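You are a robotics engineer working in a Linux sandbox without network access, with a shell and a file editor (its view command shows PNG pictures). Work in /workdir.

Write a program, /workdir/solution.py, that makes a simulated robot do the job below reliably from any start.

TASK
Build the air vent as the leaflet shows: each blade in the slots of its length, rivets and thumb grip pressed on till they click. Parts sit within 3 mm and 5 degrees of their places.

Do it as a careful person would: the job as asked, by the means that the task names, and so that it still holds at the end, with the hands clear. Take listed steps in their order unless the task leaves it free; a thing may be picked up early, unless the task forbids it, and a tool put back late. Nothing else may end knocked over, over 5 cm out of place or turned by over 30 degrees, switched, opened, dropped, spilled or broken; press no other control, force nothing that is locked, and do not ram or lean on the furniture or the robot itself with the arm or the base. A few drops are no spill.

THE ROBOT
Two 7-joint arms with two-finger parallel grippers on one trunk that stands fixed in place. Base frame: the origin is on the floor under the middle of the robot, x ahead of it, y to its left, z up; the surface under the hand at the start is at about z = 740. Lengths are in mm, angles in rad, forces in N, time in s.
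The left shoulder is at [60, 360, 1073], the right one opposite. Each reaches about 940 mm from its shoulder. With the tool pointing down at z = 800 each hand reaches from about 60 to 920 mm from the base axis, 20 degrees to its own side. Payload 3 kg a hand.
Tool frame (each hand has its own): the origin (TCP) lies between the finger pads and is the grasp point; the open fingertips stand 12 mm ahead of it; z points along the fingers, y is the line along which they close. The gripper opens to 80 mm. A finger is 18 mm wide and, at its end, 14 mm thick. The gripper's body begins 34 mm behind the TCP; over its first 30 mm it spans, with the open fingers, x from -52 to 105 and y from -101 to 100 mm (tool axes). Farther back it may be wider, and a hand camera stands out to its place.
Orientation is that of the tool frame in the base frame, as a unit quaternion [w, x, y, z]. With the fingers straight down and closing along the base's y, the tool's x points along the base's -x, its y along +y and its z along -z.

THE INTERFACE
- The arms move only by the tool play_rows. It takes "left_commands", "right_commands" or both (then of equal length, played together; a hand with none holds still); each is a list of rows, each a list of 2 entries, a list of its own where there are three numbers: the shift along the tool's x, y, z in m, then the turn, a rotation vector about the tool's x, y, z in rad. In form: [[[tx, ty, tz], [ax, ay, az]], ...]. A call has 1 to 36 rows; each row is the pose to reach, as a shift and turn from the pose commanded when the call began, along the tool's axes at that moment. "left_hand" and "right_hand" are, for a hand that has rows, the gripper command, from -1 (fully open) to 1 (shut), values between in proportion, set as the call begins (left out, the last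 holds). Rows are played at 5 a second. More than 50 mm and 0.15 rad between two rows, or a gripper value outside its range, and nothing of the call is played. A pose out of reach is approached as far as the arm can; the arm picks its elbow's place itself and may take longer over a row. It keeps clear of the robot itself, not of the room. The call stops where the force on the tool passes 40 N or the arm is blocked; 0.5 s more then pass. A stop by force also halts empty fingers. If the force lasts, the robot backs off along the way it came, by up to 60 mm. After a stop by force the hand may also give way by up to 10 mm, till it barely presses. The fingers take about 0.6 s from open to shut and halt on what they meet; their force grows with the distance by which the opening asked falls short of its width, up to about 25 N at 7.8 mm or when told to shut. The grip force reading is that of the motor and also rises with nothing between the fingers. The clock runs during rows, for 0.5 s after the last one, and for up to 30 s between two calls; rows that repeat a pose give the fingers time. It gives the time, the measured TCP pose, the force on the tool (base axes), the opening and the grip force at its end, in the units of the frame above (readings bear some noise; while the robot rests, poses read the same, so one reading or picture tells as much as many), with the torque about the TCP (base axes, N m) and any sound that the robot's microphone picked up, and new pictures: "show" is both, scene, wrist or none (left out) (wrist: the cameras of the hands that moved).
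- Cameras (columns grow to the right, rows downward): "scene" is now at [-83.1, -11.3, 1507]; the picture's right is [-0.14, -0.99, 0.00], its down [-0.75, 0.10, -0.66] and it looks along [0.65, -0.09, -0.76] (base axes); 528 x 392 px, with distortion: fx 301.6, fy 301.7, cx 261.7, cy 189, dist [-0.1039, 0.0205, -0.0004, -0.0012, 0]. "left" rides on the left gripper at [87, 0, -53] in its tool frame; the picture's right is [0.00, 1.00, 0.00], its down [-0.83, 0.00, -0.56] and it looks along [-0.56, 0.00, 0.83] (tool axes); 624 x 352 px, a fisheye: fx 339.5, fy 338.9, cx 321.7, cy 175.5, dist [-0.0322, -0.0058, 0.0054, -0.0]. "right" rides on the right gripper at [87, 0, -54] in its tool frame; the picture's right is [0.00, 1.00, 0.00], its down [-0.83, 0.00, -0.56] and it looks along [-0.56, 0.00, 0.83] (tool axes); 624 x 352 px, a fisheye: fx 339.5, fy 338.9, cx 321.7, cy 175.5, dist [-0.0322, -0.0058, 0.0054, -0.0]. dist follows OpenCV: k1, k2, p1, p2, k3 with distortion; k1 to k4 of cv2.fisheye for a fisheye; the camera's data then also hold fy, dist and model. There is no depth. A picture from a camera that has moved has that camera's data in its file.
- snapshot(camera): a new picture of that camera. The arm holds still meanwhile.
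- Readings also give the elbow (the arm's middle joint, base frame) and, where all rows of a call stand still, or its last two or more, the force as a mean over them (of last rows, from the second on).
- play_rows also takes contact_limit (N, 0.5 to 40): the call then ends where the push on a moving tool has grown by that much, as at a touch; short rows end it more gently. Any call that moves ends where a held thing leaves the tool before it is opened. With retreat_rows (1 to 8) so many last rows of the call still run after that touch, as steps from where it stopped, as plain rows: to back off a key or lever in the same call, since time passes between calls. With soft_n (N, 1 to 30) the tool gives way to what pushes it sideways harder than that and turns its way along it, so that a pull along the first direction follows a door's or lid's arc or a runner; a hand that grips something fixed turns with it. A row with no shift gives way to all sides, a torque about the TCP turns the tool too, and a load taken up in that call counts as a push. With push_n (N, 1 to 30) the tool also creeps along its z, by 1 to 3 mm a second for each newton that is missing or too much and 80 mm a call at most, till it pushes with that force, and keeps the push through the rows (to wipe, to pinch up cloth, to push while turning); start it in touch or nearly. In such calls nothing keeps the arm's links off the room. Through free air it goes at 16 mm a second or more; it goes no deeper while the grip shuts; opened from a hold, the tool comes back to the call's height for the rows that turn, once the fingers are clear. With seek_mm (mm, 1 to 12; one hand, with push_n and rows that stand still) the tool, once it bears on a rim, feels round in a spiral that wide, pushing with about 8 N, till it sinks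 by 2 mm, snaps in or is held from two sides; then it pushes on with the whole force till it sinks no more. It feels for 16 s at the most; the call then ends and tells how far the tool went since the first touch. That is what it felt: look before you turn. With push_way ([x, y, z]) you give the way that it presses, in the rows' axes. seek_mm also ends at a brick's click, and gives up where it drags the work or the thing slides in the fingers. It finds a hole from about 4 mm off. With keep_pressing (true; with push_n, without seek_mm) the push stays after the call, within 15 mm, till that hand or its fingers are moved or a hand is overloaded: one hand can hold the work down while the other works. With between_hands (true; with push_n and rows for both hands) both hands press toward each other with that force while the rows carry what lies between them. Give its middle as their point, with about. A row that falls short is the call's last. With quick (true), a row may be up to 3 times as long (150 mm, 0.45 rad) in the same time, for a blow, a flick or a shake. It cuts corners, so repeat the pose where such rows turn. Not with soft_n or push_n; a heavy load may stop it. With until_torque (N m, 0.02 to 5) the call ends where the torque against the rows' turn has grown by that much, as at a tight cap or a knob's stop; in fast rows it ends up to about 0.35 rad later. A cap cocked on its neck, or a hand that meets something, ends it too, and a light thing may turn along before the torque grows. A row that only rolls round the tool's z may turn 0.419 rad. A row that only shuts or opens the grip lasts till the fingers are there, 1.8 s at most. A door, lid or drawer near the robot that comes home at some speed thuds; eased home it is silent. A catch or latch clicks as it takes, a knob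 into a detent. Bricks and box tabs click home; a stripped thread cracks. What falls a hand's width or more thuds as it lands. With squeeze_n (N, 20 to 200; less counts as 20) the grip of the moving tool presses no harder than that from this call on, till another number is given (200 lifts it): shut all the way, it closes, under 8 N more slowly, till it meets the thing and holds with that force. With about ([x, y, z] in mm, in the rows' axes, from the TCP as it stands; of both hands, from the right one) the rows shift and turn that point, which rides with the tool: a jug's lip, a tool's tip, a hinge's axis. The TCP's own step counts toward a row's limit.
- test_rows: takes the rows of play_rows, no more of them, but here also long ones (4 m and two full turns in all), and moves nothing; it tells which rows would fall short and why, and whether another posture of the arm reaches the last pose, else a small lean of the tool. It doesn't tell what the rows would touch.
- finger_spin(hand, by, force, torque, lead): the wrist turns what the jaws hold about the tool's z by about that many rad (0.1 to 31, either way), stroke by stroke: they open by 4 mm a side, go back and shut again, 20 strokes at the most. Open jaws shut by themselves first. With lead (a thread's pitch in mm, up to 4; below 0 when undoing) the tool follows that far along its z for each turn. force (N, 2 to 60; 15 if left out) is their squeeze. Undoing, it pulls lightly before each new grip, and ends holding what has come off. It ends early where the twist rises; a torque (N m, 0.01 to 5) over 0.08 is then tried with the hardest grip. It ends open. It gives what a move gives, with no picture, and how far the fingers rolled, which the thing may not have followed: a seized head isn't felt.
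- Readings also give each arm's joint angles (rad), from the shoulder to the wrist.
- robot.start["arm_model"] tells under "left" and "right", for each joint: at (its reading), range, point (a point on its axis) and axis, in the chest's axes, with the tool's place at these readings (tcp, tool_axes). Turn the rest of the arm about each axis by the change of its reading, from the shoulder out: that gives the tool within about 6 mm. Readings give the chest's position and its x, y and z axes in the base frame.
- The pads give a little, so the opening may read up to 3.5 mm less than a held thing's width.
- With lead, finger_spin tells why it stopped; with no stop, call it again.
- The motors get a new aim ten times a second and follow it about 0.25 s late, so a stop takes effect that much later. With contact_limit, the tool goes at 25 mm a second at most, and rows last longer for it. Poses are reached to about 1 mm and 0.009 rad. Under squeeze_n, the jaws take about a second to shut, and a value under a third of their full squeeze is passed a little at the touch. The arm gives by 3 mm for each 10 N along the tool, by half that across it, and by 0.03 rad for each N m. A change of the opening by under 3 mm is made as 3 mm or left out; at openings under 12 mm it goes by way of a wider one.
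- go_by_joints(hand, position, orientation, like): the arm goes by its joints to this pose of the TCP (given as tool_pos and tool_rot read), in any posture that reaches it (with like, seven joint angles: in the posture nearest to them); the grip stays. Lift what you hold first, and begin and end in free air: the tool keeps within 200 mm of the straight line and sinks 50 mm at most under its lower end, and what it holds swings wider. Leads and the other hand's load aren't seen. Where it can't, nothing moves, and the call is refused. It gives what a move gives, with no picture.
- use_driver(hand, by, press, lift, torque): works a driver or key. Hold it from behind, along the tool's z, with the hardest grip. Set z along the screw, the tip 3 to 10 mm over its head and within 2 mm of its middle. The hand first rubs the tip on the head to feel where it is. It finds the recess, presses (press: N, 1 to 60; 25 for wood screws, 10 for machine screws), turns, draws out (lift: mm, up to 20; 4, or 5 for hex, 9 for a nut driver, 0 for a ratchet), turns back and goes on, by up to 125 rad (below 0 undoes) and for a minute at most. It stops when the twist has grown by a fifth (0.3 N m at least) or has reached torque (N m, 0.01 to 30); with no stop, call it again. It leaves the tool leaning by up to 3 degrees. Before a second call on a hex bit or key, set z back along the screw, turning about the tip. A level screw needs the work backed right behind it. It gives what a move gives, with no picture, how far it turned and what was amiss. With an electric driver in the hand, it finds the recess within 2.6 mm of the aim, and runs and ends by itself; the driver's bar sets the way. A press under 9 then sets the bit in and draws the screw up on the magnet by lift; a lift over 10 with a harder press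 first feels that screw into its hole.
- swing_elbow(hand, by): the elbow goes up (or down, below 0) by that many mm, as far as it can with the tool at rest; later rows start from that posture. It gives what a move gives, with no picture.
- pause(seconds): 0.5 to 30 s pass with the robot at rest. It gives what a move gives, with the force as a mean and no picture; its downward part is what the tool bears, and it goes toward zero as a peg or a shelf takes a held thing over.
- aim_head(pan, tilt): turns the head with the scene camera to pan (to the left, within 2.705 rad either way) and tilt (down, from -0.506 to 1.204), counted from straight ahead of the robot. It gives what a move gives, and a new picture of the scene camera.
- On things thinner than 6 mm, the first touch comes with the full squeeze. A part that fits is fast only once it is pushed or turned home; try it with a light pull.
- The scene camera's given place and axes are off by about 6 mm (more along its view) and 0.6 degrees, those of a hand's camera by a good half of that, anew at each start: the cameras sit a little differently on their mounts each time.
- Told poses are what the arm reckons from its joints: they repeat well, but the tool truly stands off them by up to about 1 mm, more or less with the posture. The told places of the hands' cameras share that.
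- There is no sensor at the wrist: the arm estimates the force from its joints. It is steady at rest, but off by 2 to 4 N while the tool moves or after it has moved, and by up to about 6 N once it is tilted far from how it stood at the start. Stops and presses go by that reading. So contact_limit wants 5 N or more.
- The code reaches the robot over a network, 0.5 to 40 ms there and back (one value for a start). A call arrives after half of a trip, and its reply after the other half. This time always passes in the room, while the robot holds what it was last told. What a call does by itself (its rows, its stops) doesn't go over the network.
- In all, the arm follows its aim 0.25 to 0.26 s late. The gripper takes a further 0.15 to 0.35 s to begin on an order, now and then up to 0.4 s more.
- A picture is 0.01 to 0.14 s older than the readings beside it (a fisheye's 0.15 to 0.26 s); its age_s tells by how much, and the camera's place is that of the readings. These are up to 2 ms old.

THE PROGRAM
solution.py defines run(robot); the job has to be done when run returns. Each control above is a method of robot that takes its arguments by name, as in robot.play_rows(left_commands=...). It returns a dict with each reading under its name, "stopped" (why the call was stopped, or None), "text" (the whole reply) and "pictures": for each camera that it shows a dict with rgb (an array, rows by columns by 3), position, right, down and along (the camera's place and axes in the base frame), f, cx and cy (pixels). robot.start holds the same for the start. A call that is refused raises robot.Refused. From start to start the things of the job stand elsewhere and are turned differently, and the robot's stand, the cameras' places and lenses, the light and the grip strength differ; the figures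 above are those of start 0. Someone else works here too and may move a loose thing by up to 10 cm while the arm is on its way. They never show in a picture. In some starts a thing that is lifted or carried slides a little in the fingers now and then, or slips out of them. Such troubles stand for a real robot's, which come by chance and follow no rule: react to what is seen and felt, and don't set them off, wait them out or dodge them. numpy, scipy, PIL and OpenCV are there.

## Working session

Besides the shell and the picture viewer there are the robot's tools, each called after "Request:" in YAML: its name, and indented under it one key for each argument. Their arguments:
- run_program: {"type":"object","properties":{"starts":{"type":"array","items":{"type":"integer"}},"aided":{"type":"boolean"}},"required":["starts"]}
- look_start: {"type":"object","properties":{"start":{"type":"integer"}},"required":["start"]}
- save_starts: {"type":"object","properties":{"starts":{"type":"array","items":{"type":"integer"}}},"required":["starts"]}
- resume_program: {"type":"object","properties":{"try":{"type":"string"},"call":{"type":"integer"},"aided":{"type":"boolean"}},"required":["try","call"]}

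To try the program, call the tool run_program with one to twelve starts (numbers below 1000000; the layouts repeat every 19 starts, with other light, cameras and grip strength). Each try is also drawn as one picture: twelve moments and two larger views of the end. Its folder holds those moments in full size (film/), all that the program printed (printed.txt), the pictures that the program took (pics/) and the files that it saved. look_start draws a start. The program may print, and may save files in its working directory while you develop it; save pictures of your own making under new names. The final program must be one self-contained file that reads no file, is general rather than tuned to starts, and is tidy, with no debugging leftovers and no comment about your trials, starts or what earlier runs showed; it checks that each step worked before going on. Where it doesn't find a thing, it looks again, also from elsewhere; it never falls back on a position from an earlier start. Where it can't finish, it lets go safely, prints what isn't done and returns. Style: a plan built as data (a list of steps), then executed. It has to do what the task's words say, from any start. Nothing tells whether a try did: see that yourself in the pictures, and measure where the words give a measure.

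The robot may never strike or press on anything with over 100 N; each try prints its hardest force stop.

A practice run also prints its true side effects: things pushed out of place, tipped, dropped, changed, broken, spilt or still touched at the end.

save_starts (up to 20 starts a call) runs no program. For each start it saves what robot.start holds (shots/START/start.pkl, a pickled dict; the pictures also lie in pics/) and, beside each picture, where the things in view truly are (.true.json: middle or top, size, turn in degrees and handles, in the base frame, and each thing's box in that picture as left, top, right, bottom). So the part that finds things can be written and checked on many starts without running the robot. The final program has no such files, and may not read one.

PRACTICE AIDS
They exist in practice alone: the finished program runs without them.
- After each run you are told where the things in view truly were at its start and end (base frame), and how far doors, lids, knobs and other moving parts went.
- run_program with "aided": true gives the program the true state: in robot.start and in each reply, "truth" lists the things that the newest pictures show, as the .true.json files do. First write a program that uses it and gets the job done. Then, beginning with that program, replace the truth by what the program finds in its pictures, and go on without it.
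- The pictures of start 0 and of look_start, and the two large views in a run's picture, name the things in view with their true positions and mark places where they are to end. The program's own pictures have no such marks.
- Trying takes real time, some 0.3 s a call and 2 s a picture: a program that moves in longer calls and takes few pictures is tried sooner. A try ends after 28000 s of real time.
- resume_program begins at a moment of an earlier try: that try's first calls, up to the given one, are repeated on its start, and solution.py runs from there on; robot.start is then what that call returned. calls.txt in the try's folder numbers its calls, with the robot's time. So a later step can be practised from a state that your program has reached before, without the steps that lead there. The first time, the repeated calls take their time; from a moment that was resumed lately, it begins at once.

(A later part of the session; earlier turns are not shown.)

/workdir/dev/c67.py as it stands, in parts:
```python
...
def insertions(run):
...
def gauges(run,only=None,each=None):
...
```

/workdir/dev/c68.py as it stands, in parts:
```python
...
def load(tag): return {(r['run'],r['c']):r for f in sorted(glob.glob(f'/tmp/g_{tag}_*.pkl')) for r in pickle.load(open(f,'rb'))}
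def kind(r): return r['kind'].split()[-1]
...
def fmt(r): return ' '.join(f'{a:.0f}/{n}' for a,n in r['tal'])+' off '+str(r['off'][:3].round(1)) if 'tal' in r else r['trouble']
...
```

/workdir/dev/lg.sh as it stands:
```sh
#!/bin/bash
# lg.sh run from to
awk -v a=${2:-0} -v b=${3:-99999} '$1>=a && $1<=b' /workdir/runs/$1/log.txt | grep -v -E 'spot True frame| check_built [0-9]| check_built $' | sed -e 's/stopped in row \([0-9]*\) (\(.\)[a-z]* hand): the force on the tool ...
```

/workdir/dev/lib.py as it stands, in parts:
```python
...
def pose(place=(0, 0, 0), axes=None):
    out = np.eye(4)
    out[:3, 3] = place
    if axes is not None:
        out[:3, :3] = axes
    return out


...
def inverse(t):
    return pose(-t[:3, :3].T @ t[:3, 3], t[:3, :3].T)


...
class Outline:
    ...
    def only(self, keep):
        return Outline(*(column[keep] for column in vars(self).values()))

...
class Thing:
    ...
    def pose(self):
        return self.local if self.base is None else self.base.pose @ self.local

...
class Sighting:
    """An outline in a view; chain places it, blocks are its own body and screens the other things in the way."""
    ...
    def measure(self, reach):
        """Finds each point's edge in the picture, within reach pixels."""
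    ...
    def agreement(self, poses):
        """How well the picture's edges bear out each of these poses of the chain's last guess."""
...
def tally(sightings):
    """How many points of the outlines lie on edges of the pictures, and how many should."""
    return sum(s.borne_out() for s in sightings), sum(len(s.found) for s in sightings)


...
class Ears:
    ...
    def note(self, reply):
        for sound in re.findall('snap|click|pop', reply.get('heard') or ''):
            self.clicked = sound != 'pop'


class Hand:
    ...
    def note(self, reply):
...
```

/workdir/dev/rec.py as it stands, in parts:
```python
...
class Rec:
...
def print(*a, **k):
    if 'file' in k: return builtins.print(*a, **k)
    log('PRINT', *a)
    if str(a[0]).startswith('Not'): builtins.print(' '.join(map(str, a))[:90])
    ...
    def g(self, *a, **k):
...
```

```bash
cd /workdir/dev; export OMP_NUM_THREADS=1 OPENBLAS_NUM_THREADS=1; mkdir -p /tmp/devB && cp *.py layouts.pkl /tmp/devB/; (python3 c67.py B 0 2 031 033 >/tmp/a.txt 2>&1 & python3 c67.py B 1 2 031 033 > /tmp/b.txt 2>&1 &) ; sleep 5; cd ..; for r in 033_start193 033_start196 033_start204 031_start172 031_start180; do grep -B3 -A8 "TROUBLE in pick" runs/$r/log.txt | grep "spot" | cut -c1-100 | head -4; echo; done; dev/lg.sh 033_start198 690 735 190
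```

```text
309   spot True keeper rail@(525.4,-107.7,744.5 169.3) 0.85/558 0.84/558 0.28/510
312   spot False keeper rail@(525.4,-107.7,744.5 169.3) 0.00/213
320   spot True keeper rail@(459.0,-59.2,744.5 169.1) 0.01/546 0.85/565 0.31/564
326   spot True keeper rail@(459.2,-59.7,744.5 169.2) 0.85/558 0.85/558 0.29/510

330   spot True keeper rail@(502.5,-254.7,744.5 7.6) 0.69/558 0.69/558 0.30/558
333   spot False keeper rail@(502.5,-254.7,744.5 7.6) 0.02/213
341   spot True keeper rail@(425.9,-306.0,744.5 6.8) 0.01/546 0.81/470 0.42/470
347   spot True keeper rail@(426.0,-306.1,744.5 6.8) 0.80/558 0.79/558 0.38/558

346   spot True rivet stand@(725.3,-319.7,740.0 -0.1) 0.73/408
349   spot False keeper rail@(840.1,-389.0,744.5 167.1) 0.03/212
357   spot True keeper rail@(753.6,-415.6,744.0 166.6) 0.00/640 0.83/558 0.41/558
363   spot True keeper rail@(754.1,-416.1,744.0 166.5) 0.85/558 0.84/558 0.29/510

315   spot True rivet@(690.4,-153.9,746.5 11.2) 0.97/88
318   spot False keeper rail@(571.7,-134.0,744.5 157.3) 0.00/203
326   spot True keeper rail@(507.8,-149.6,744.5 156.0) 0.00/546 0.79/476 0.46/491
332   spot True keeper rail@(507.7,-149.8,744.5 155.8) 0.86/546 0.86/546 0.27/496

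338   spot True keeper rail@(440.3,-221.9,744.5 134.0) 0.79/558 0.78/558 0.29/558
341   spot False keeper rail@(440.3,-221.9,744.5 134.0) 0.01/217
349   spot True keeper rail@(438.7,-309.0,744.5 132.6) 0.01/558 0.72/409 0.44/352
355   spot True keeper rail@(438.8,-308.8,744.5 132.7) 0.83/558 0.83/558 0.25/558

693 gauge_seat 2 (613.6,-50.6,751.6 -97.0) slip [ 0.7 -0. -1. 0.4 1.1 -1.1] 0.91/126 0.91/126
698 gauge_seat 2 (613.8,-50.7,751.5 -96.8) slip [ 0.9 -0. -1. 0.5 -7.7 -0.9] 0.80/124 0.80/124
703 gauge_seat 2 (613.9,-50.7,751.4 -97.0) slip [ 1. -0. -1.2 0.4 -2.4 -0.5] 0.83/124 0.83/124
705 >> play_rows touch 17 l [[-0.3, 0.0, -0.2], [-0.1, -0.3, 0.6]]
708 >> play_rows stopped in row 8 (left hand): the force on the tool passed its limit at 41 N (the readings are from after the [[-3.2, -0.1, 5.0], [-0.4, 0.2, 1.2]]
709 press False [616.9 -53.6 780.5] [-2. -0.7 0.7]
709 lower [-1.5 2.8 -6.3 -3.8 -3. -0.2] force [-2. -0.7 0.7] width 12.2
717 settle thumb grip@(616.8,-52.6,768.6 -96.9) thumb grip 
717 misfit 2.07 [ 0.3 -0.6 1.8 10.6 -2.5 -0.4] 0.95/189
717 tamp thumb grip@(612.8,-51.8,764.8 -97.0) thumb grip
722 >> play_rows touch 21 r [[-1.5, -0.5, -0.6], [-0.6, -0.8, 0.9]]
723 >> play_rows heard: snap [[-1.5, -0.5, -0.6], [-3.8, -2.3, 15.5]]
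724 press True [613.7 -51. 783.3] [-0.3 0.9 -1.5]
732 misfit 1.19 [-0.8 0.2 0.6 24.1 -1. -2.4] 0.96/188
732 PRINT Done: put in the thumb grip.
733 END real 2259 cpu 298 sim 1400.5
```

```bash
sleep 575; ls /tmp/g_B* -t | wc -l; pgrep -f c67.py
```

```text
13
6219
6220
```

```bash
for i in $(seq 57); do pgrep -f "c67.py B" >/dev/null || break; sleep 10; done; pgrep -f "c67.py B"; cat /tmp/a.txt /tmp/b.txt; cd /workdir/dev; python3 c68.py A B | head -16
```

```text
6219
6220
blade 329 frame<.6: 0 <.4: 0 load<.5: 16 <.3: 0 mean [0.917 0.657] goal jumps [ 0.28  0.65  2.03 14.53] t 1.7
rail 92 frame<.6: 1 <.4: 0 load<.5: 1 <.3: 0 mean [0.883 0.685] goal jumps [0.44 0.89 2.06 2.09] t 1.6
rivet 232 frame<.6: 16 <.4: 3 load<.5: 44 <.3: 6 mean [0.761 0.638] goal jumps [0.36 1.03 2.73 3.99] t 3.7
grip 60 frame<.6: 10 <.4: 0 load<.5: 1 <.3: 0 mean [0.757 0.748] goal jumps [0.57 1.09 1.63 1.65] t 1.6
[]
blade 329 frame<.6: 0 <.4: 0 load<.5: 17 <.3: 0 mean [0.925 0.656] goal jumps [ 0.26  0.54  1.44 14.56] t 1.8
rail 92 frame<.6: 0 <.4: 0 load<.5: 1 <.3: 0 mean [0.888 0.687] goal jumps [0.42 0.76 2.28 2.59] t 1.8
rivet 232 frame<.6: 11 <.4: 0 load<.5: 40 <.3: 3 mean [0.773 0.646] goal jumps [0.32 0.74 1.3  1.68] t 4.0
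grip 60 frame<.6: 9 <.4: 0 load<.5: 2 <.3: 0 mean [0.754 0.743] goal jumps [0.52 0.93 1.18 1.2 ] t 2.0
[]
031_start183 627 rivet  240/261 329/384 51/111 229/242 28/56 53/69 off [-0.5  0.6  0.4]
033_start205 687 grip  222/237 286/302 65/140 129/137 53/58 41/65 off [0.  0.4 0.1]
033_start193 573 rivet  148/158 207/237 242/280 97/199 32/63 44/55 off [-0.7  0.7  0.3]
033_start201 601 rivet  170/202 205/254 56/115 234/251 41/55 30/33 off [-0.7  0.5  0.2]
033_start193 562 rivet  178/219 203/235 260/306 98/199 59/63 50/59 off [-0.7  0.4  0.2]
033_start202 632 rivet  139/156 302/328 66/126 243/274 42/51 52/58 off [0.4 0.3 0. ]
```

```bash
for i in $(seq 40); do pgrep -f "c67.py B" >/dev/null || break; sleep 10; done; cd /workdir/dev; cat > c71.py <<'P'
from c68 import *
A,B=load('A'),load('B'); print(len(A),len(B))
rows=sorted(((np.linalg.norm((A[k]['goal']-B[k]['goal'])[:3,3]),k) for k in B if 'goal' in B[k] and 'goal' in A[k]),reverse=True)
for d,k in rows[:18]:
    if k[0][-3:] in('194',): continue
    print(round(d,1),*k,kind(A[k]),'L'*A[k]['low'],'|',fmt(A[k])[:-17],'|',fmt(B[k]))
R=[r for r in B.values() if 'tal' in r and not r['low']]
print('jumps')
for a,b in zip(R,R[1:]):
    d=np.linalg.norm((b['goal']-a['goal'])[:2,3])
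    if (a['run'],a['n'])==(b['run'],b['n']) and d>1.5: print(round(d,1),b['run'],b['c'],kind(b),fmt(a)[:-17],'|',fmt(b)[:-17],a['local'][:3,3].round(1),b['local'][:3,3].round(1))
P
python3 c71.py
```

```text
990 990
6.9 033_start201 321 blade L | 220/231 352/396 42/77 54/102 off | 217/231 351/396 59/92 49/91 off [-1.5  0.3  0.2]
6.7 033_start199 315 blade L | 199/207 394/412 71/96 59/86 off | 199/207 393/412 63/89 72/99 off [-0.6 -0.2  0.3]
5.6 031_start183 592 rivet  | 207/223 194/197 41/53 210/227 30/52 15/48 off | 211/223 186/188 44/56 223/243 30/52 45/64 off [-0.5  0.8  0.4]
4.3 031_start183 586 rivet  | 312/334 193/196 134/149 220/237 39/51 14/55 off | 316/336 193/196 151/167 239/257 45/52 34/66 off [-0.6  0.8  0.5]
3.9 033_start201 143 blade  | 374/379 518/549 75/100 103/191 off | 375/380 518/549 79/108 90/196 off [ 0.8 -0.6  0.5]
3.6 033_start201 148 blade  | 382/387 493/532 79/100 85/200 off | 382/387 499/534 80/106 76/209 off [ 0.7 -0.5  0.4]
3.5 031_start183 130 blade L | 302/371 486/504 62/94 186/223 off | 302/371 486/504 63/90 184/229 off [-0.5  1.4  1. ]
3.1 033_start199 122 blade L | 299/304 395/446 78/98 69/127 off | 302/307 393/446 73/94 83/128 off [-0.5 -0.2  0.3]
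2.2 031_start183 72 blade  | 332/461 434/479 84/113 196/283 off | 436/460 430/475 84/113 149/231 off [-0.8  1.6  0.9]
2.2 031_start182 78 blade  | 276/390 421/426 96/111 191/297 off | 357/391 417/421 89/109 181/283 off [-0.5 -1.5  0.6]
jumps
1.7 031_start180 455 rivet 169/185 234/331 97/120 289/320 44/53 37/40 off | 118/124 181/236 103/120 290/320 43/53 20/37 off [ 0.3 -0.   9.7] [-0.4 -0.  10.3]
1.5 031_start182 118 blade 432/490 549/573 79/113 233/340  | 447/454 557/596 95/115 212/317  [-20.5  -0.1  14.6] [-18.9  -0.2  14.7]
14.6 031_start184 143 blade 502/525 566/581 77/107 250/319 off | 397/402 480/487 58/89 128/262 off [-17.3   0.   15.1] [-31.6   0.1  14.9]
1.8 033_start194 394 rail 76/78 249/274 91/112 126/190 off | 69/105 246/281 90/113 113/182 off [ 0.1  0.  13.1] [ 0.2  0.  13.4]
2.6 033_start201 357 rail 269/296 493/516 99/110 122/234 off | 153/194 429/454 75/113 102/185 off [-0.7 -0.1 12.2] [-0.6  0.  13.4]
1.9 033_start201 362 rail 153/194 429/454 75/113 102/185 off | 168/198 400/437 87/111 128/190 off [-0.6  0.  13.4] [-0.6 -0.1 12.4]
1.7 033_start206 361 rail 165/170 471/497 85/94 198/255  | 77/77 332/386 89/94 134/182 off [ 0.8 -0.1 12.5] [ 0.4 -0.1 12.6]
```

```bash
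cd /workdir/dev; cat > c72.py <<'P'
from c68 import *
for tag in sys.argv[1:]:
  B=load(tag); G={}
  for r in B.values():
    if 'tal' in r and kind(r) in('blade','rail'): G.setdefault((r['run'],r['kind'],r['n'] if kind(r)=='rail' else 0),[]).append(r)
  print(tag,len(G))
  for k,R in G.items():
    x=[r['local'][0,3] for r in R]
    if np.ptp(x)>2.2: print(k[0],k[1][:9],*[f"{r['c']}{'L'*r['low']}:{r['local'][0,3]:.1f}" for r in R])
P
python3 c72.py B; sed -n '/^def fit_ends/,/^def /p' src/40_sight.py
```

```text
B 216
031_start173 black 169 163:-16.8 169:-16.9 175L:-25.9
031_start173 black 137 305:-0.5 311:-0.8 320L:-8.6
031_start183 black 169 153:-15.1 159:-14.4 165L:-17.7
031_start184 black 169 137:-17.3 143:-31.6 148:-31.1 166:-16.8 172:-17.1 178L:-16.5
031_start184 black 153 236:-8.8 242:-8.7 251L:-12.9
033_start192 black 137 296:-0.7 302:-0.9 313L:-7.5
033_start199 black 137 303:0.4 309:0.6 315L:-5.3
033_start201 black 169 137:-16.1 143:-15.0 148:-15.3 159L:-20.6
033_start201 black 145 253:-4.5 259:-4.5 264:-4.4 275L:-13.2
033_start202 black 177 101:-20.4 107:-20.2 113L:-26.6
033_start206 black 137 273:-1.2 279:-1.3 285L:-10.7
def fit_ends(sightings, guess, reach):
    """Moves the guess at a long thing lengthwise if its ends show clearly better somewhere else within reach."""
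    ends = [Sighting(seen.view, seen.outline.only(np.abs(seen.outline.along[:, 0]) < 0.5), seen.chain, seen.blocks,
                     seen.screens) for seen in sightings]
    steps = spots(reach, 0.5)
    poses = guess.pose @ np.array([shift(x) for x in steps])
    scores = np.mean([end.agreement(poses) for end in ends], axis=0)
    if scores.max() > 1.3 * scores[np.abs(steps) < 1.6].max() + 0.04:
        guess.pose = guess.prior = poses[scores.argmax()]
        fit(sightings, [guess])


def strange_edges(view, known):
```

```bash
cd /workdir/dev; cat > c73.py <<'P'
from c67 import *
import c68
plain=lib.fit_ends; note=[]
def ends_tally(S):
    E=[Sighting(s.view,s.outline.only(np.abs(s.outline.along[:,0])<0.5),s.chain,s.blocks,s.screens) for s in S]
    for e in E: e.measure(1.5)
    return E,tally(E)
def fe(S,g,reach):
    p=g.pose; E,e0=ends_tally(S); t0=tally(S); a0=np.mean([e.agreement(p[None]) for e in E]); plain(S,g,reach)
    if g.pose is not p:
        E,e1=ends_tally(S); t1=tally(S); a1=np.mean([e.agreement(g.pose[None]) for e in E])
        note.append('jump %.1f ends %d/%d -> %d/%d all %d/%d -> %d/%d agr %.2f -> %.2f'%((inverse(p)@g.pose)[0,3],*e0,*e1,*t0,*t1,a0,a1))
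lib.fit_ends=fe
def each(b,v,S,r):
    if note: print(r['run'],r['c'],r['kind'][:9],'L'*r['low']+'F'*r['first'],*note,round(r['local'][0,3],1),flush=True)
    note.clear()
for a in sys.argv[1:]:
    run,_,cs=a.partition(':'); I=insertions(run)
    gauges(run,[max(n for n,_,_ in I if n<int(c)) for c in cs.split(',')] if cs else [n for n,_,_ in I][:10],each)
P
export OMP_NUM_THREADS=1 OPENBLAS_NUM_THREADS=1
python3 c73.py 031_start173:163,305 031_start183:153 031_start184:137,166,236 033_start192:296 033_start199:303 033_start201:137,253 033_start202:101 033_start206:273 031_start187 031_start176 > /tmp/a.txt 2>&1 & python3 c73.py 028_start163 028_start156 024_start126 024_start128 028_start164 028_start154 > /tmp/b.txt 2>&1; wait; cat /tmp/a.txt /tmp/b.txt | cut -c1-150
```

```text
031_start173 175 black 169 L jump 9.5 ends 8/33 -> 10/35 all 253/315 -> 260/326 agr 0.23 -> 0.36 -25.9
031_start173 320 black 137 L jump 7.4 ends 10/29 -> 10/29 all 137/187 -> 137/196 agr 0.25 -> 0.37 -8.6
031_start183 165 black 169 L jump 3.7 ends 6/20 -> 8/20 all 226/298 -> 230/303 agr 0.18 -> 0.32 -17.7
031_start184 143 black 169  jump 14.6 ends 20/42 -> 15/43 all 219/346 -> 189/351 agr 0.23 -> 0.34 -31.6
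031_start184 166 black 169 F jump -8.4 ends 4/47 -> 36/47 all 218/377 -> 257/378 agr 0.10 -> 0.53 -16.8
031_start184 251 black 153 L jump 4.7 ends 15/32 -> 16/32 all 140/190 -> 136/195 agr 0.22 -> 0.37 -12.9
033_start192 313 black 137 L jump 6.9 ends 11/37 -> 15/38 all 184/236 -> 176/236 agr 0.21 -> 0.35 -7.5
033_start199 315 black 137 L jump 6.4 ends 9/37 -> 16/38 all 128/182 -> 133/188 agr 0.22 -> 0.41 -5.3
033_start201 159 black 169 L jump 5.4 ends 10/34 -> 16/33 all 166/245 -> 174/249 agr 0.17 -> 0.40 -20.6
033_start201 275 black 145 L jump 9.1 ends 11/38 -> 17/41 all 160/261 -> 153/264 agr 0.18 -> 0.38 -13.2
033_start202 113 black 177 L jump 6.8 ends 12/28 -> 9/29 all 260/337 -> 254/338 agr 0.24 -> 0.38 -26.6
033_start206 285 black 137 L jump 9.8 ends 9/33 -> 15/55 all 131/221 -> 128/252 agr 0.21 -> 0.35 -10.7
Traceback (most recent call last):
  File "/workdir/dev/c73.py", line 18, in <module>
    run,_,cs=a.partition(':'); I=insertions(run)
                                 ~~~~~~~~~~^^^^^
  File "/workdir/dev/c67.py", line 10, in insertions
    elif w[1]=='gauge_seat' and out: out[-1][2].append((int(w[0]),int(w[2]),'g'))
                                                                  ~~~^^^^^^
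ValueError: invalid literal for int() with base 10: 'right'
```

```bash
cd /workdir && ls dev/src && wc -l dev/src/* && grep -n "fit_ends" -r dev/src && cat dev/build.sh
```

```text
10_geometry.py
20_arm.py
30_shapes.py
35_kinds.py
40_sight.py
50_hand.py
60_bench.py
65_eyes.py
70_ways.py
80_work.py
90_plan.py
   192 dev/src/10_geometry.py
   118 dev/src/20_arm.py
   110 dev/src/30_shapes.py
   226 dev/src/35_kinds.py
   381 dev/src/40_sight.py
   159 dev/src/50_hand.py
   135 dev/src/60_bench.py
   447 dev/src/65_eyes.py
   221 dev/src/70_ways.py
   406 dev/src/80_work.py
    45 dev/src/90_plan.py
  2440 total
dev/src/65_eyes.py:137:            fit_ends(sightings, guess, 5 * reach)
dev/src/65_eyes.py:244:                fit_ends(sightings, offset, 25)
dev/src/65_eyes.py:271:                fit_ends(sightings, local, 25)
dev/src/40_sight.py:248:def fit_ends(sightings, guess, reach):
#!/bin/bash
# usage: build.sh [experiment file [run state]]
cd /workdir
if [ -n "$1" ]; then cat dev/src/*.py dev/rec.py "$1" > solution.py; else cat dev/src/*.py > solution.py; fi
if [ -n "$2" ]; then python3 - "$2" "$3" >> solution.py <<'P'
import sys,zlib,base64
run,n=sys.argv[1],int(sys.argv[2]); m=[int(l.split()[1]) for l in open(f'runs/{run}/states.txt') if int(l.split()[0])==n][0]
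print(f'\nRESUME = ({run!r}, {n}, {m}, {base64.b64encode(zlib.compress(open(f"runs/{run}/state_{n:04d}.pkl","rb").read()))!r})'); print('resume at call',m,file=sys.stderr)
P
fi
cat dev/src/*.py > dev/lib.py
python3 -m py_compile solution.py && wc -l solution.py
```

```bash
cd /workdir && cat dev/src/40_sight.py
```

```text
# ---------------------------------------------------------------- seeing

FREE, FIRM = 1e3, 1e-4  # spreads of a guess
TABLE_COLOUR = np.array([26, 42, 34], np.float32)
COLOURS = ('table', 'pale', 'wood', 'red', 'black')


def ramp(value, low, high):
    return np.clip((value - low) / (high - low), 0, 1)


class Guess:
    """A pose and how far it may be off: along and about the axes that it is given in."""

    def __init__(self, value, spread=(FIRM,) * 6):
        self.pose = self.prior = value
        self.spread = np.array(spread, float)

    def move(self, step):
        self.pose = pose(self.pose[:3, 3] + step[:3], Rotation.from_rotvec(step[3:]).as_matrix() @ self.pose[:3, :3])

    def offset(self):
        return np.r_[self.pose[:3, 3] - self.prior[:3, 3],
                     Rotation.from_matrix(self.pose[:3, :3] @ self.prior[:3, :3].T).as_rotvec()]


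def placed(chain):
    return functools.reduce(np.matmul, (guess.pose for guess in chain), np.eye(4))


class View:
    """A picture of a hand's camera, with the tool pose that it was taken from and the blocks that ride in it."""

    def __init__(self, picture, tool, mount, screens):
        self.rgb = np.asarray(picture['rgb'])
        self.smooth = cv2.GaussianBlur(self.rgb.astype(np.float32), (0, 0), 0.65)
        self.focal = np.array([picture['f'], picture['fy']])
        self.middle = np.array([picture['cx'], picture['cy']])
        self.bend = np.r_[1, picture['dist']][::-1]
        self.tool = Guess(tool, (0.4, 0.4, 0.4, 0.0015, 0.0015, 0.0015))
        self.chain = (self.tool, mount)
        self.screens = screens

    @property
    def camera(self):
        return placed(self.chain)

    def eye_in(self, poses):
        """The camera's place in the axes of each of the poses."""
        return np.einsum('nk,nkl->nl', self.camera[:3, 3] - poses[:, :3, 3], poses[:, :3, :3])

    def pixels(self, points):
        local = carry(inverse(self.camera), points)
        radius = np.hypot(local[..., 0], local[..., 1]) + 1e-9
        angle = np.minimum(np.arctan2(radius, local[..., 2]), 1.3)
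        scale = angle * np.polyval(self.bend, angle ** 2) / radius
        return local[..., :2] * scale[..., None] * self.focal + self.middle

    def holds(self, pixels, border=4):
        return np.all((pixels > border) & (pixels < np.array(self.rgb.shape[1::-1]) - 1 - border), axis=-1)

    @staticmethod
    def sample(image, pixels):
        grid = pixels.astype(np.float32).reshape(len(pixels), -1, 2)
        values = cv2.remap(image, grid, None, cv2.INTER_LINEAR, borderMode=cv2.BORDER_REPLICATE)
        return values.reshape(*pixels.shape[:-1], -1)

    def across(self, points, along, outward):
        """The pixels of edge points, and the edges' outward normals in the picture."""
        pixels = self.pixels(points)
        normals = unit(self.pixels(points + 0.1 * along) - pixels)[..., ::-1] * (-1, 1)
        side = ((self.pixels(points + 0.1 * outward) - pixels) * normals).sum(axis=-1, keepdims=True)
        return pixels, np.where(side < 0, -normals, normals)

    def slopes(self):
        """The picture's gradients along columns and rows, as shares of its brightness."""
        soft = cv2.GaussianBlur(self.smooth, (0, 0), 0.9)
        level = soft.mean(axis=2, keepdims=True) + 20
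        return [np.ascontiguousarray(np.gradient(soft, axis=axis) / level) for axis in (1, 0)]

    def colours(self):
        """How much each pixel looks like each of the COLOURS, judged against the green of the table."""
        r, g, b = self.smooth.transpose(2, 0, 1)
        green = (g > 1.25 * r) & (g > b) & (g < 110) & (g > 12)
        even = self.smooth * (TABLE_COLOUR / np.median(self.smooth[green], axis=0) if green.any() else 1)
        near = [cv2.resize(cv2.GaussianBlur(image.astype(np.float32)[::4, ::4], (0, 0), 7), green.shape[::-1])
                for image in (even[..., 1] * green / TABLE_COLOUR[1], green)]
        r, g, b = even.transpose(2, 0, 1) * (near[1] + 0.02) / (near[0] + 0.02) + 1
        warmth, greenness = (r - b) / (r + b), (g - r) / (g + r)
        table = ramp(greenness, 0.03, 0.09) * ramp(g, 110, 85) * ramp(g, 16, 24) * ramp(g - b, -8, -2)
        pale = ramp(np.minimum(r, b), 46, 70) * ramp(np.abs(warmth), 0.24, 0.16)
        wood = ramp(warmth, 0.14, 0.28) * ramp(r / g, 1.8, 1.55) * ramp(r, 22, 36)
        red = ramp(r / g, 1.5, 1.8) * ramp(r, 22, 40)
        dark = np.maximum(ramp(g, 32, 22), ramp(greenness, 0.13, 0.06) * ramp(g, 80, 60))
        return np.stack([table, pale, wood, red, dark * ramp(warmth, 0.3, 0.2)], axis=-1).astype(np.float32)


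class Sighting:
    """An outline in a view; chain places it, blocks are its own body and screens the other things in the way."""

    def __init__(self, view, outline, chain, blocks=None, screens=()):
        self.view, self.outline, self.chain, self.blocks, self.screens = view, outline, chain, blocks, list(screens)
        self.shown = self.found = self.marks = self.normals = self.strong = None

    def showing(self, own=True):
        """The part of the outline that the camera should see."""
        here, eye = placed(self.chain), self.view.camera[:3, 3]
        outline = self.outline.only(self.view.holds(self.view.pixels(carry(here, self.outline.points))))
        if own:
            outline = outline.only(outline.turned_to(carry(inverse(here), eye)))
        for screens in self.screens + ([self.blocks.grown(-0.45).at(here)] if own and self.blocks else []):
            outline = outline.only(~screens.hide(eye, carry(here, outline.points)))
        return outline

    def measure(self, reach):
        """Finds each point's edge in the picture, within reach pixels."""
        self.shown = self.showing()
        if not len(self.shown.points):
            self.found = self.strong = np.zeros(0, bool)
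            self.marks = self.normals = np.zeros((0, 2))
            return
        outline = self.shown.at(placed(self.chain))
        pixels, self.normals = self.view.across(outline.points, outline.along, outline.outward())
        steps = np.arange(-reach - 1, reach + 1.01, 0.25)
        grid = pixels[:, None] + steps[:, None] * self.normals[:, None]
        sideways = self.normals[:, None, ::-1] * (-1, 1)
        colours = np.mean([self.view.sample(self.view.smooth, grid + k * sideways) for k in (-1.2, 0, 1.2)], axis=0)
        fall, steps = colours[:, :-4] - colours[:, 4:], steps[2:-2]
        steep = np.where(outline.bright[:, None], fall.mean(axis=2), np.sqrt((fall ** 2).mean(axis=2)))
        share = steep / (colours[:, 2:-2].mean(axis=2) + 20)
        peaks = (steep[:, 1:-1] >= steep[:, :-2]) & (steep[:, 1:-1] > steep[:, 2:]) & (share[:, 1:-1] > 0.045)
        worth = peaks * np.tanh(share[:, 1:-1] / 0.15) * np.exp(-0.5 * (steps[1:-1] / reach) ** 2)
        best, rows = worth.argmax(axis=1) + 1, np.arange(len(pixels))
        before, top, after = (steep[rows, best + k] for k in (-1, 0, 1))
        spot = steps[best] + 0.25 * np.clip(0.5 * (before - after) / (before - 2 * top + after - 1e-9), -1, 1)
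        self.found, self.marks = worth.max(axis=1) > 0, pixels + spot[:, None] * self.normals
        self.strong = ramp(share[rows, best], 0.03, 0.09)

    def found_points(self):
        return carry(placed(self.chain), self.shown.points[self.found])

    def misses(self, way=0):
        """By how many pixels the points, shifted by way, miss the edges that were found for them."""
        pixels = self.view.pixels(self.found_points() + way)
        return ((pixels - self.marks[self.found]) * self.normals[self.found]).sum(axis=1)

    def borne_out(self):
        """How many of the points lie on clear edges of the picture."""
        distance = np.linalg.norm(self.found_points() - self.view.camera[:3, 3], axis=1)
        return (self.strong[self.found] * (np.abs(self.misses()) < 0.8 + 70 / distance)).sum()

    def slopes(self, free):
        """How the misses change with each of the free guesses."""
        points, misses = self.found_points(), self.misses()
        pull = np.stack([self.misses(0.01 * axis) - misses for axis in (X, Y, Z)], axis=1) / 0.01
        slopes = np.zeros((len(points), len(free), 6))
        for sign, chain in ((1, self.chain), (-1, self.view.chain)):
            for k, guess in enumerate(chain):
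                if guess in free:
                    axes, levers = placed(chain[:k])[:3, :3], points - placed(chain[:k + 1])[:3, 3]
                    slopes[:, free.index(guess)] += sign * np.hstack([pull @ axes, np.cross(levers, pull) @ axes])
        return slopes.reshape(len(points), 6 * len(free))

    def agreement(self, poses):
        """How well the picture's edges bear out each of these poses of the chain's last guess."""
        poses = placed(self.chain[:-1]) @ poses
        rolls = np.ptp(poses[:, :3, :3], axis=0).max() > 0.5
        outline = self.showing(own=not rolls)
        outline = outline.only(np.random.default_rng(0).permutation(len(outline.points))[:700 if rolls else 220])
        if len(outline.points) < 8:
            return np.zeros(len(poses))
        view, scores = self.view, []
        for batch in np.array_split(poses, len(poses) // 500 + 1):
            axes, middles = batch[:, :3, :3].swapaxes(1, 2), batch[:, None, :3, 3]
            points = outline.points @ axes + middles
            pixels, normals = view.across(points, outline.along @ axes, outline.outward() @ axes)
            rise = sum(view.sample(slope, pixels) * normals[..., k, None] for k, slope in enumerate(view.slopes))
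            share = np.where(outline.bright, -rise.mean(axis=2), np.sqrt((rise ** 2).mean(axis=2)))
            shows = outline.turned_to(view.eye_in(batch)) if rolls else np.ones(share.shape)
            scores.append((np.tanh(share / 0.15) * shows * view.holds(pixels)).sum(axis=1) / (shows.sum(axis=1) + 5))
        return np.concatenate(scores)


def tally(sightings):
    """How many points of the outlines lie on edges of the pictures, and how many should."""
    return sum(s.borne_out() for s in sightings), sum(len(s.found) for s in sightings)


def support(sightings):
    """The share of the outlines that lies on edges of the pictures."""
    borne_out, shown = tally(sightings)
    return borne_out / max(shown, 12)


def merit(sightings):
    """Points of the outlines that lie on edges of the pictures, less those that do not."""
    borne_out, shown = tally(sightings)
    return 2 * borne_out - shown


def fit(sightings, free, reaches=(3.5, 2.5, 1.5, 1.5)):
    """Moves the free guesses till the outlines lie on the pictures' edges."""
    trust = np.concatenate([guess.spread for guess in free]) ** -2.0
    for reach in reaches:
        for sighting in sightings:
            sighting.measure(reach)
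        for _ in range(3):
            misses = np.concatenate([sighting.misses() for sighting in sightings])
            slopes = np.vstack([sighting.slopes(free) for sighting in sightings])
            weighted = slopes.T / (1 + (misses / (0.35 * reach)) ** 2)
            offsets = np.concatenate([guess.offset() for guess in free])
            steps = np.linalg.solve(weighted @ slopes + np.diag(trust), -weighted @ misses - trust * offsets)
            for guess, step in zip(free, steps.reshape(-1, 6)):
                guess.move(step)


def spots(reach, step):
    return np.arange(-np.floor(reach / step), np.floor(reach / step) + 1) * step


def scan(sightings, guess, *ranges):
    """Moves the guess to the best of a grid of steps, with one range of values for each of its six ways."""
    steps = np.stack(np.meshgrid(*ranges, indexing='ij'), axis=-1).reshape(-1, 6).astype(float)
    poses = many_poses(guess.pose[:3, 3] + steps[:, :3],
                       Rotation.from_rotvec(steps[:, 3:]) * Rotation.from_matrix(guess.pose[:3, :3]))
    scores = np.mean([sighting.agreement(poses) for sighting in sightings], axis=0)
    scores -= 0.004 * ((steps / (np.abs(steps).max(axis=0) + FIRM)) ** 2).sum(axis=1)
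    guess.pose = poses[scores.argmax()]
    return scores.max()


def search(sightings, guess, *ranges):
    """Fits the guess where it is, unless a scan of the ranges finds a place that the pictures bear out far better."""
    prior, start = guess.prior, guess.pose
    scan(sightings, guess, *ranges)
    guess.prior = found = guess.pose
    fit(sightings, [guess])
    there, guess.prior, guess.pose = merit(sightings), prior, start
    fit(sightings, [guess])
    if there - merit(sightings) > 0.22 * max(tally(sightings)[1], 40):
        guess.prior = guess.pose = found
        fit(sightings, [guess])
        guess.prior = guess.pose


def fit_ends(sightings, guess, reach):
    """Moves the guess at a long thing lengthwise if its ends show clearly better somewhere else within reach."""
    ends = [Sighting(seen.view, seen.outline.only(np.abs(seen.outline.along[:, 0]) < 0.5), seen.chain, seen.blocks,
                     seen.screens) for seen in sightings]
    steps = spots(reach, 0.5)
    poses = guess.pose @ np.array([shift(x) for x in steps])
    scores = np.mean([end.agreement(poses) for end in ends], axis=0)
    if scores.max() > 1.3 * scores[np.abs(steps) < 1.6].max() + 0.04:
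        guess.pose = guess.prior = poses[scores.argmax()]
        fit(sightings, [guess])


def strange_edges(view, known):
    """The picture's edges that the known blocks don't make; each pixel has the cosine and sine of twice its slope."""
    across, down = view.slopes
    edges = ((across + 1j * down) ** 2).mean(axis=2)
    edges *= np.tanh(np.sqrt(np.abs(edges)) / 0.06) ** 2 / (np.abs(edges) + 1e-9)
    boxes = Outline.join([Outline.prism(oblong(x, y), -z, z).at(t) for t, (x, y, z) in zip(known.poses, known.halves)])
    strange = np.ones(edges.shape, np.uint8)
    for pixel in view.pixels(Sighting(view, boxes, (), known).showing().points):
        cv2.circle(strange, np.round(pixel).astype(int).tolist(), 3, 0, -1)
    return np.float32(np.dstack([edges.real * strange, edges.imag * strange]))


def likeness(view, edges, outline, poses):
    """How well the outline runs along the view's strange edges in each of the poses."""
    axes, middles = poses[:, :3, :3].swapaxes(1, 2), poses[:, None, :3, 3]
    points = outline.points @ axes + middles
    pixels = view.pixels(points)
    right, down = unit(view.pixels(points + 0.1 * outline.along @ axes) - pixels).transpose(2, 0, 1)
    cosine, sine = view.sample(edges, pixels).transpose(2, 0, 1)
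    match = np.sqrt(np.maximum(cosine * (down ** 2 - right ** 2) - 2 * sine * right * down, 0))
    shows = outline.turned_to(view.eye_in(poses))
    return (match * shows * view.holds(pixels)).sum(axis=1) / (shows.sum(axis=1) + 5)


def hunt(kind, views, known, middle, reach, dice):
    """The likeliest pose, at any slant, of a thing on or among the known blocks: a swarm of poses closes in on it."""
    edges = [strange_edges(view, known) for view in views]
    outline = kind.outline.only(dice.permutation(len(kind.outline.points))[:110 if kind.slender else 250])
    steps = dice.uniform(-1, 1, (12000, 6)) * (reach, reach, 16, np.pi, 0.2 if kind.slender else np.pi / 2, np.pi)
    poses = many_poses(steps[:, :3] + (*middle[:2], TABLE + 18), Rotation.from_euler('ZYX', steps[:, 3:]))
    spread = np.array([2, 0.6, 0.6, 0.08, 0.8 / kind.size, 0.8 / kind.size])
    for blur in (6, 4.5, 3.5, 2.5, 1.8, 1.2, 0.8):
        scores = np.mean([likeness(view, cv2.GaussianBlur(image, (0, 0), blur), outline, poses)
                          for view, image in zip(views, edges)], axis=0)
        order = np.argsort(-scores)[:500]
        off_ground = np.clip(np.abs(kind.blocks.at(poses[order]).gap(known, 10)) - blur, 0, 5)
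        best = poses[order[np.argsort(0.015 * off_ground - scores[order])[:150]]]
        steps = blur * spread * dice.normal(size=(15 * len(best), 6))
        jolts = many_poses(steps[:, :3], Rotation.from_rotvec(steps[:, 3:]))
        poses = np.vstack([best, np.repeat(best, 15, axis=0) @ jolts])
    return best[0]


class Mosaic:
    """The table from above between two corners, pieced together from views; rows run along x."""

    def __init__(self, views, low, high, cell=2.5, screens=None):
        self.low, self.cell = np.array(low[:2], float), cell
        lines = [np.arange(a, b, cell) for a, b in zip(self.low, high)]
        self.points = np.stack(np.meshgrid(*lines, [TABLE + 7], indexing='ij'), axis=-1)[:, :, 0]
        best = np.zeros(self.points.shape[:2])
        self.colours = np.zeros((*best.shape, len(COLOURS)), np.float32)
        coarse = self.points[::2, ::2]
        for view in views:
            eye, pixels = view.camera[:3, 3], view.pixels(self.points)
            blocks = Blocks.join([view.screens.grown(3), screens] if screens else [view.screens.grown(3)])
            hidden = np.float32(blocks.hide(eye, coarse.reshape(-1, 3))).reshape(coarse.shape[:2])
            shows = view.holds(pixels) & (cv2.resize(hidden, best.shape[::-1]) == 0)
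            worth = shows / np.linalg.norm(self.points - eye, axis=-1)
            self.colours[worth > best] = view.sample(view.colours, pixels)[worth > best]
            best = np.maximum(best, worth)
        self.open = best > 0

    def footprint(self, blocks, low, shape):
        image = np.zeros(shape, np.uint8)
        for corners in blocks.corners():
            cells = np.round((corners[:, 1::-1] - low[::-1]) / self.cell * 16).astype(np.int32)
            cv2.fillConvexPoly(image, cv2.convexHull(cells), 1, shift=4)
        return image > 0

    def cover(self, blocks):
        self.open &= ~self.footprint(blocks, self.low, self.open.shape)

    def layer(self, colour):
        return self.colours[..., COLOURS.index(colour)] * self.open

    def match(self, colour, inside, around, yaws):
        """The best place for a shape of that colour with none of it around: its score (up to 1) and pose."""
        layer = self.layer(colour)
        if colour == 'wood':
            layer = cv2.morphologyEx(layer, cv2.MORPH_CLOSE, np.ones((round(18 / self.cell) | 1,) * 2))
        layer = np.where(self.open, layer, 0.1).astype(np.float32)
        half = int(np.linalg.norm(Blocks.join([inside, around]).corners()[..., :2], axis=-1).max() / self.cell) + 1
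        corner, shape = np.full(2, -half * self.cell), (2 * half + 1,) * 2
        best = (-1.0, np.eye(4))
        for yaw in yaws:
            core, near, ring = (self.footprint(blocks.at(turn(Z, yaw)), corner, shape)
                                for blocks in (inside, inside.grown(3), around))
            ring &= ~near
            scores = cv2.filter2D(layer, -1, np.float32(core / core.sum() - 1.5 * ring / ring.sum()),
                                  borderType=cv2.BORDER_CONSTANT)
            cell = np.unravel_index(scores.argmax(), scores.shape)
            best = max(best, (scores[cell], flat(*self.points[cell][:2], 0, yaw)), key=lambda entry: entry[0])
        return best

    def find(self, kind, rest):
        """The best place for such a thing that lies so."""
        blocks = kind.blocks.at(rest)
        yaws = np.linspace(0, 2 * np.pi, int(max(24, kind.size)), endpoint=False)
        if kind not in (FRAME, RIVET):
            yaws = yaws[yaws < np.pi]
        score, place = self.match(kind.colour, blocks, blocks.grown(9), yaws)
        return score, place @ rest

    def table_ends(self):
        """The low and high corner of what shows as table."""
        table = self.layer('table') > 0.5
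        xs = self.points[table.sum(axis=1) * self.cell > 90, 0, 0]
        ys = self.points[0, table.sum(axis=0) * self.cell > 90, 1]
        if not (len(xs) and len(ys)):
            raise Missing('the table is nowhere to be seen')
        return np.array([xs[0], ys[0]]), np.array([xs[-1], ys[-1]])

    def clutter(self, area=9000, height=45):
        """Blocks round the large patches that are neither table nor covered."""
        patches = cv2.morphologyEx(np.uint8(self.open & (self.layer('table') < 0.5)), cv2.MORPH_OPEN, np.ones((3, 3)))
        count, labels, stats, _ = cv2.connectedComponentsWithStats(patches)
        areas = stats[:, cv2.CC_STAT_AREA] * self.cell ** 2
        found = [self.points[labels == k] for k in range(1, count) if areas[k] > area]
        return [Blocks.of(((*p.min(axis=0)[:2], TABLE), (*p.max(axis=0)[:2], TABLE + height), 4)) for p in found]
```

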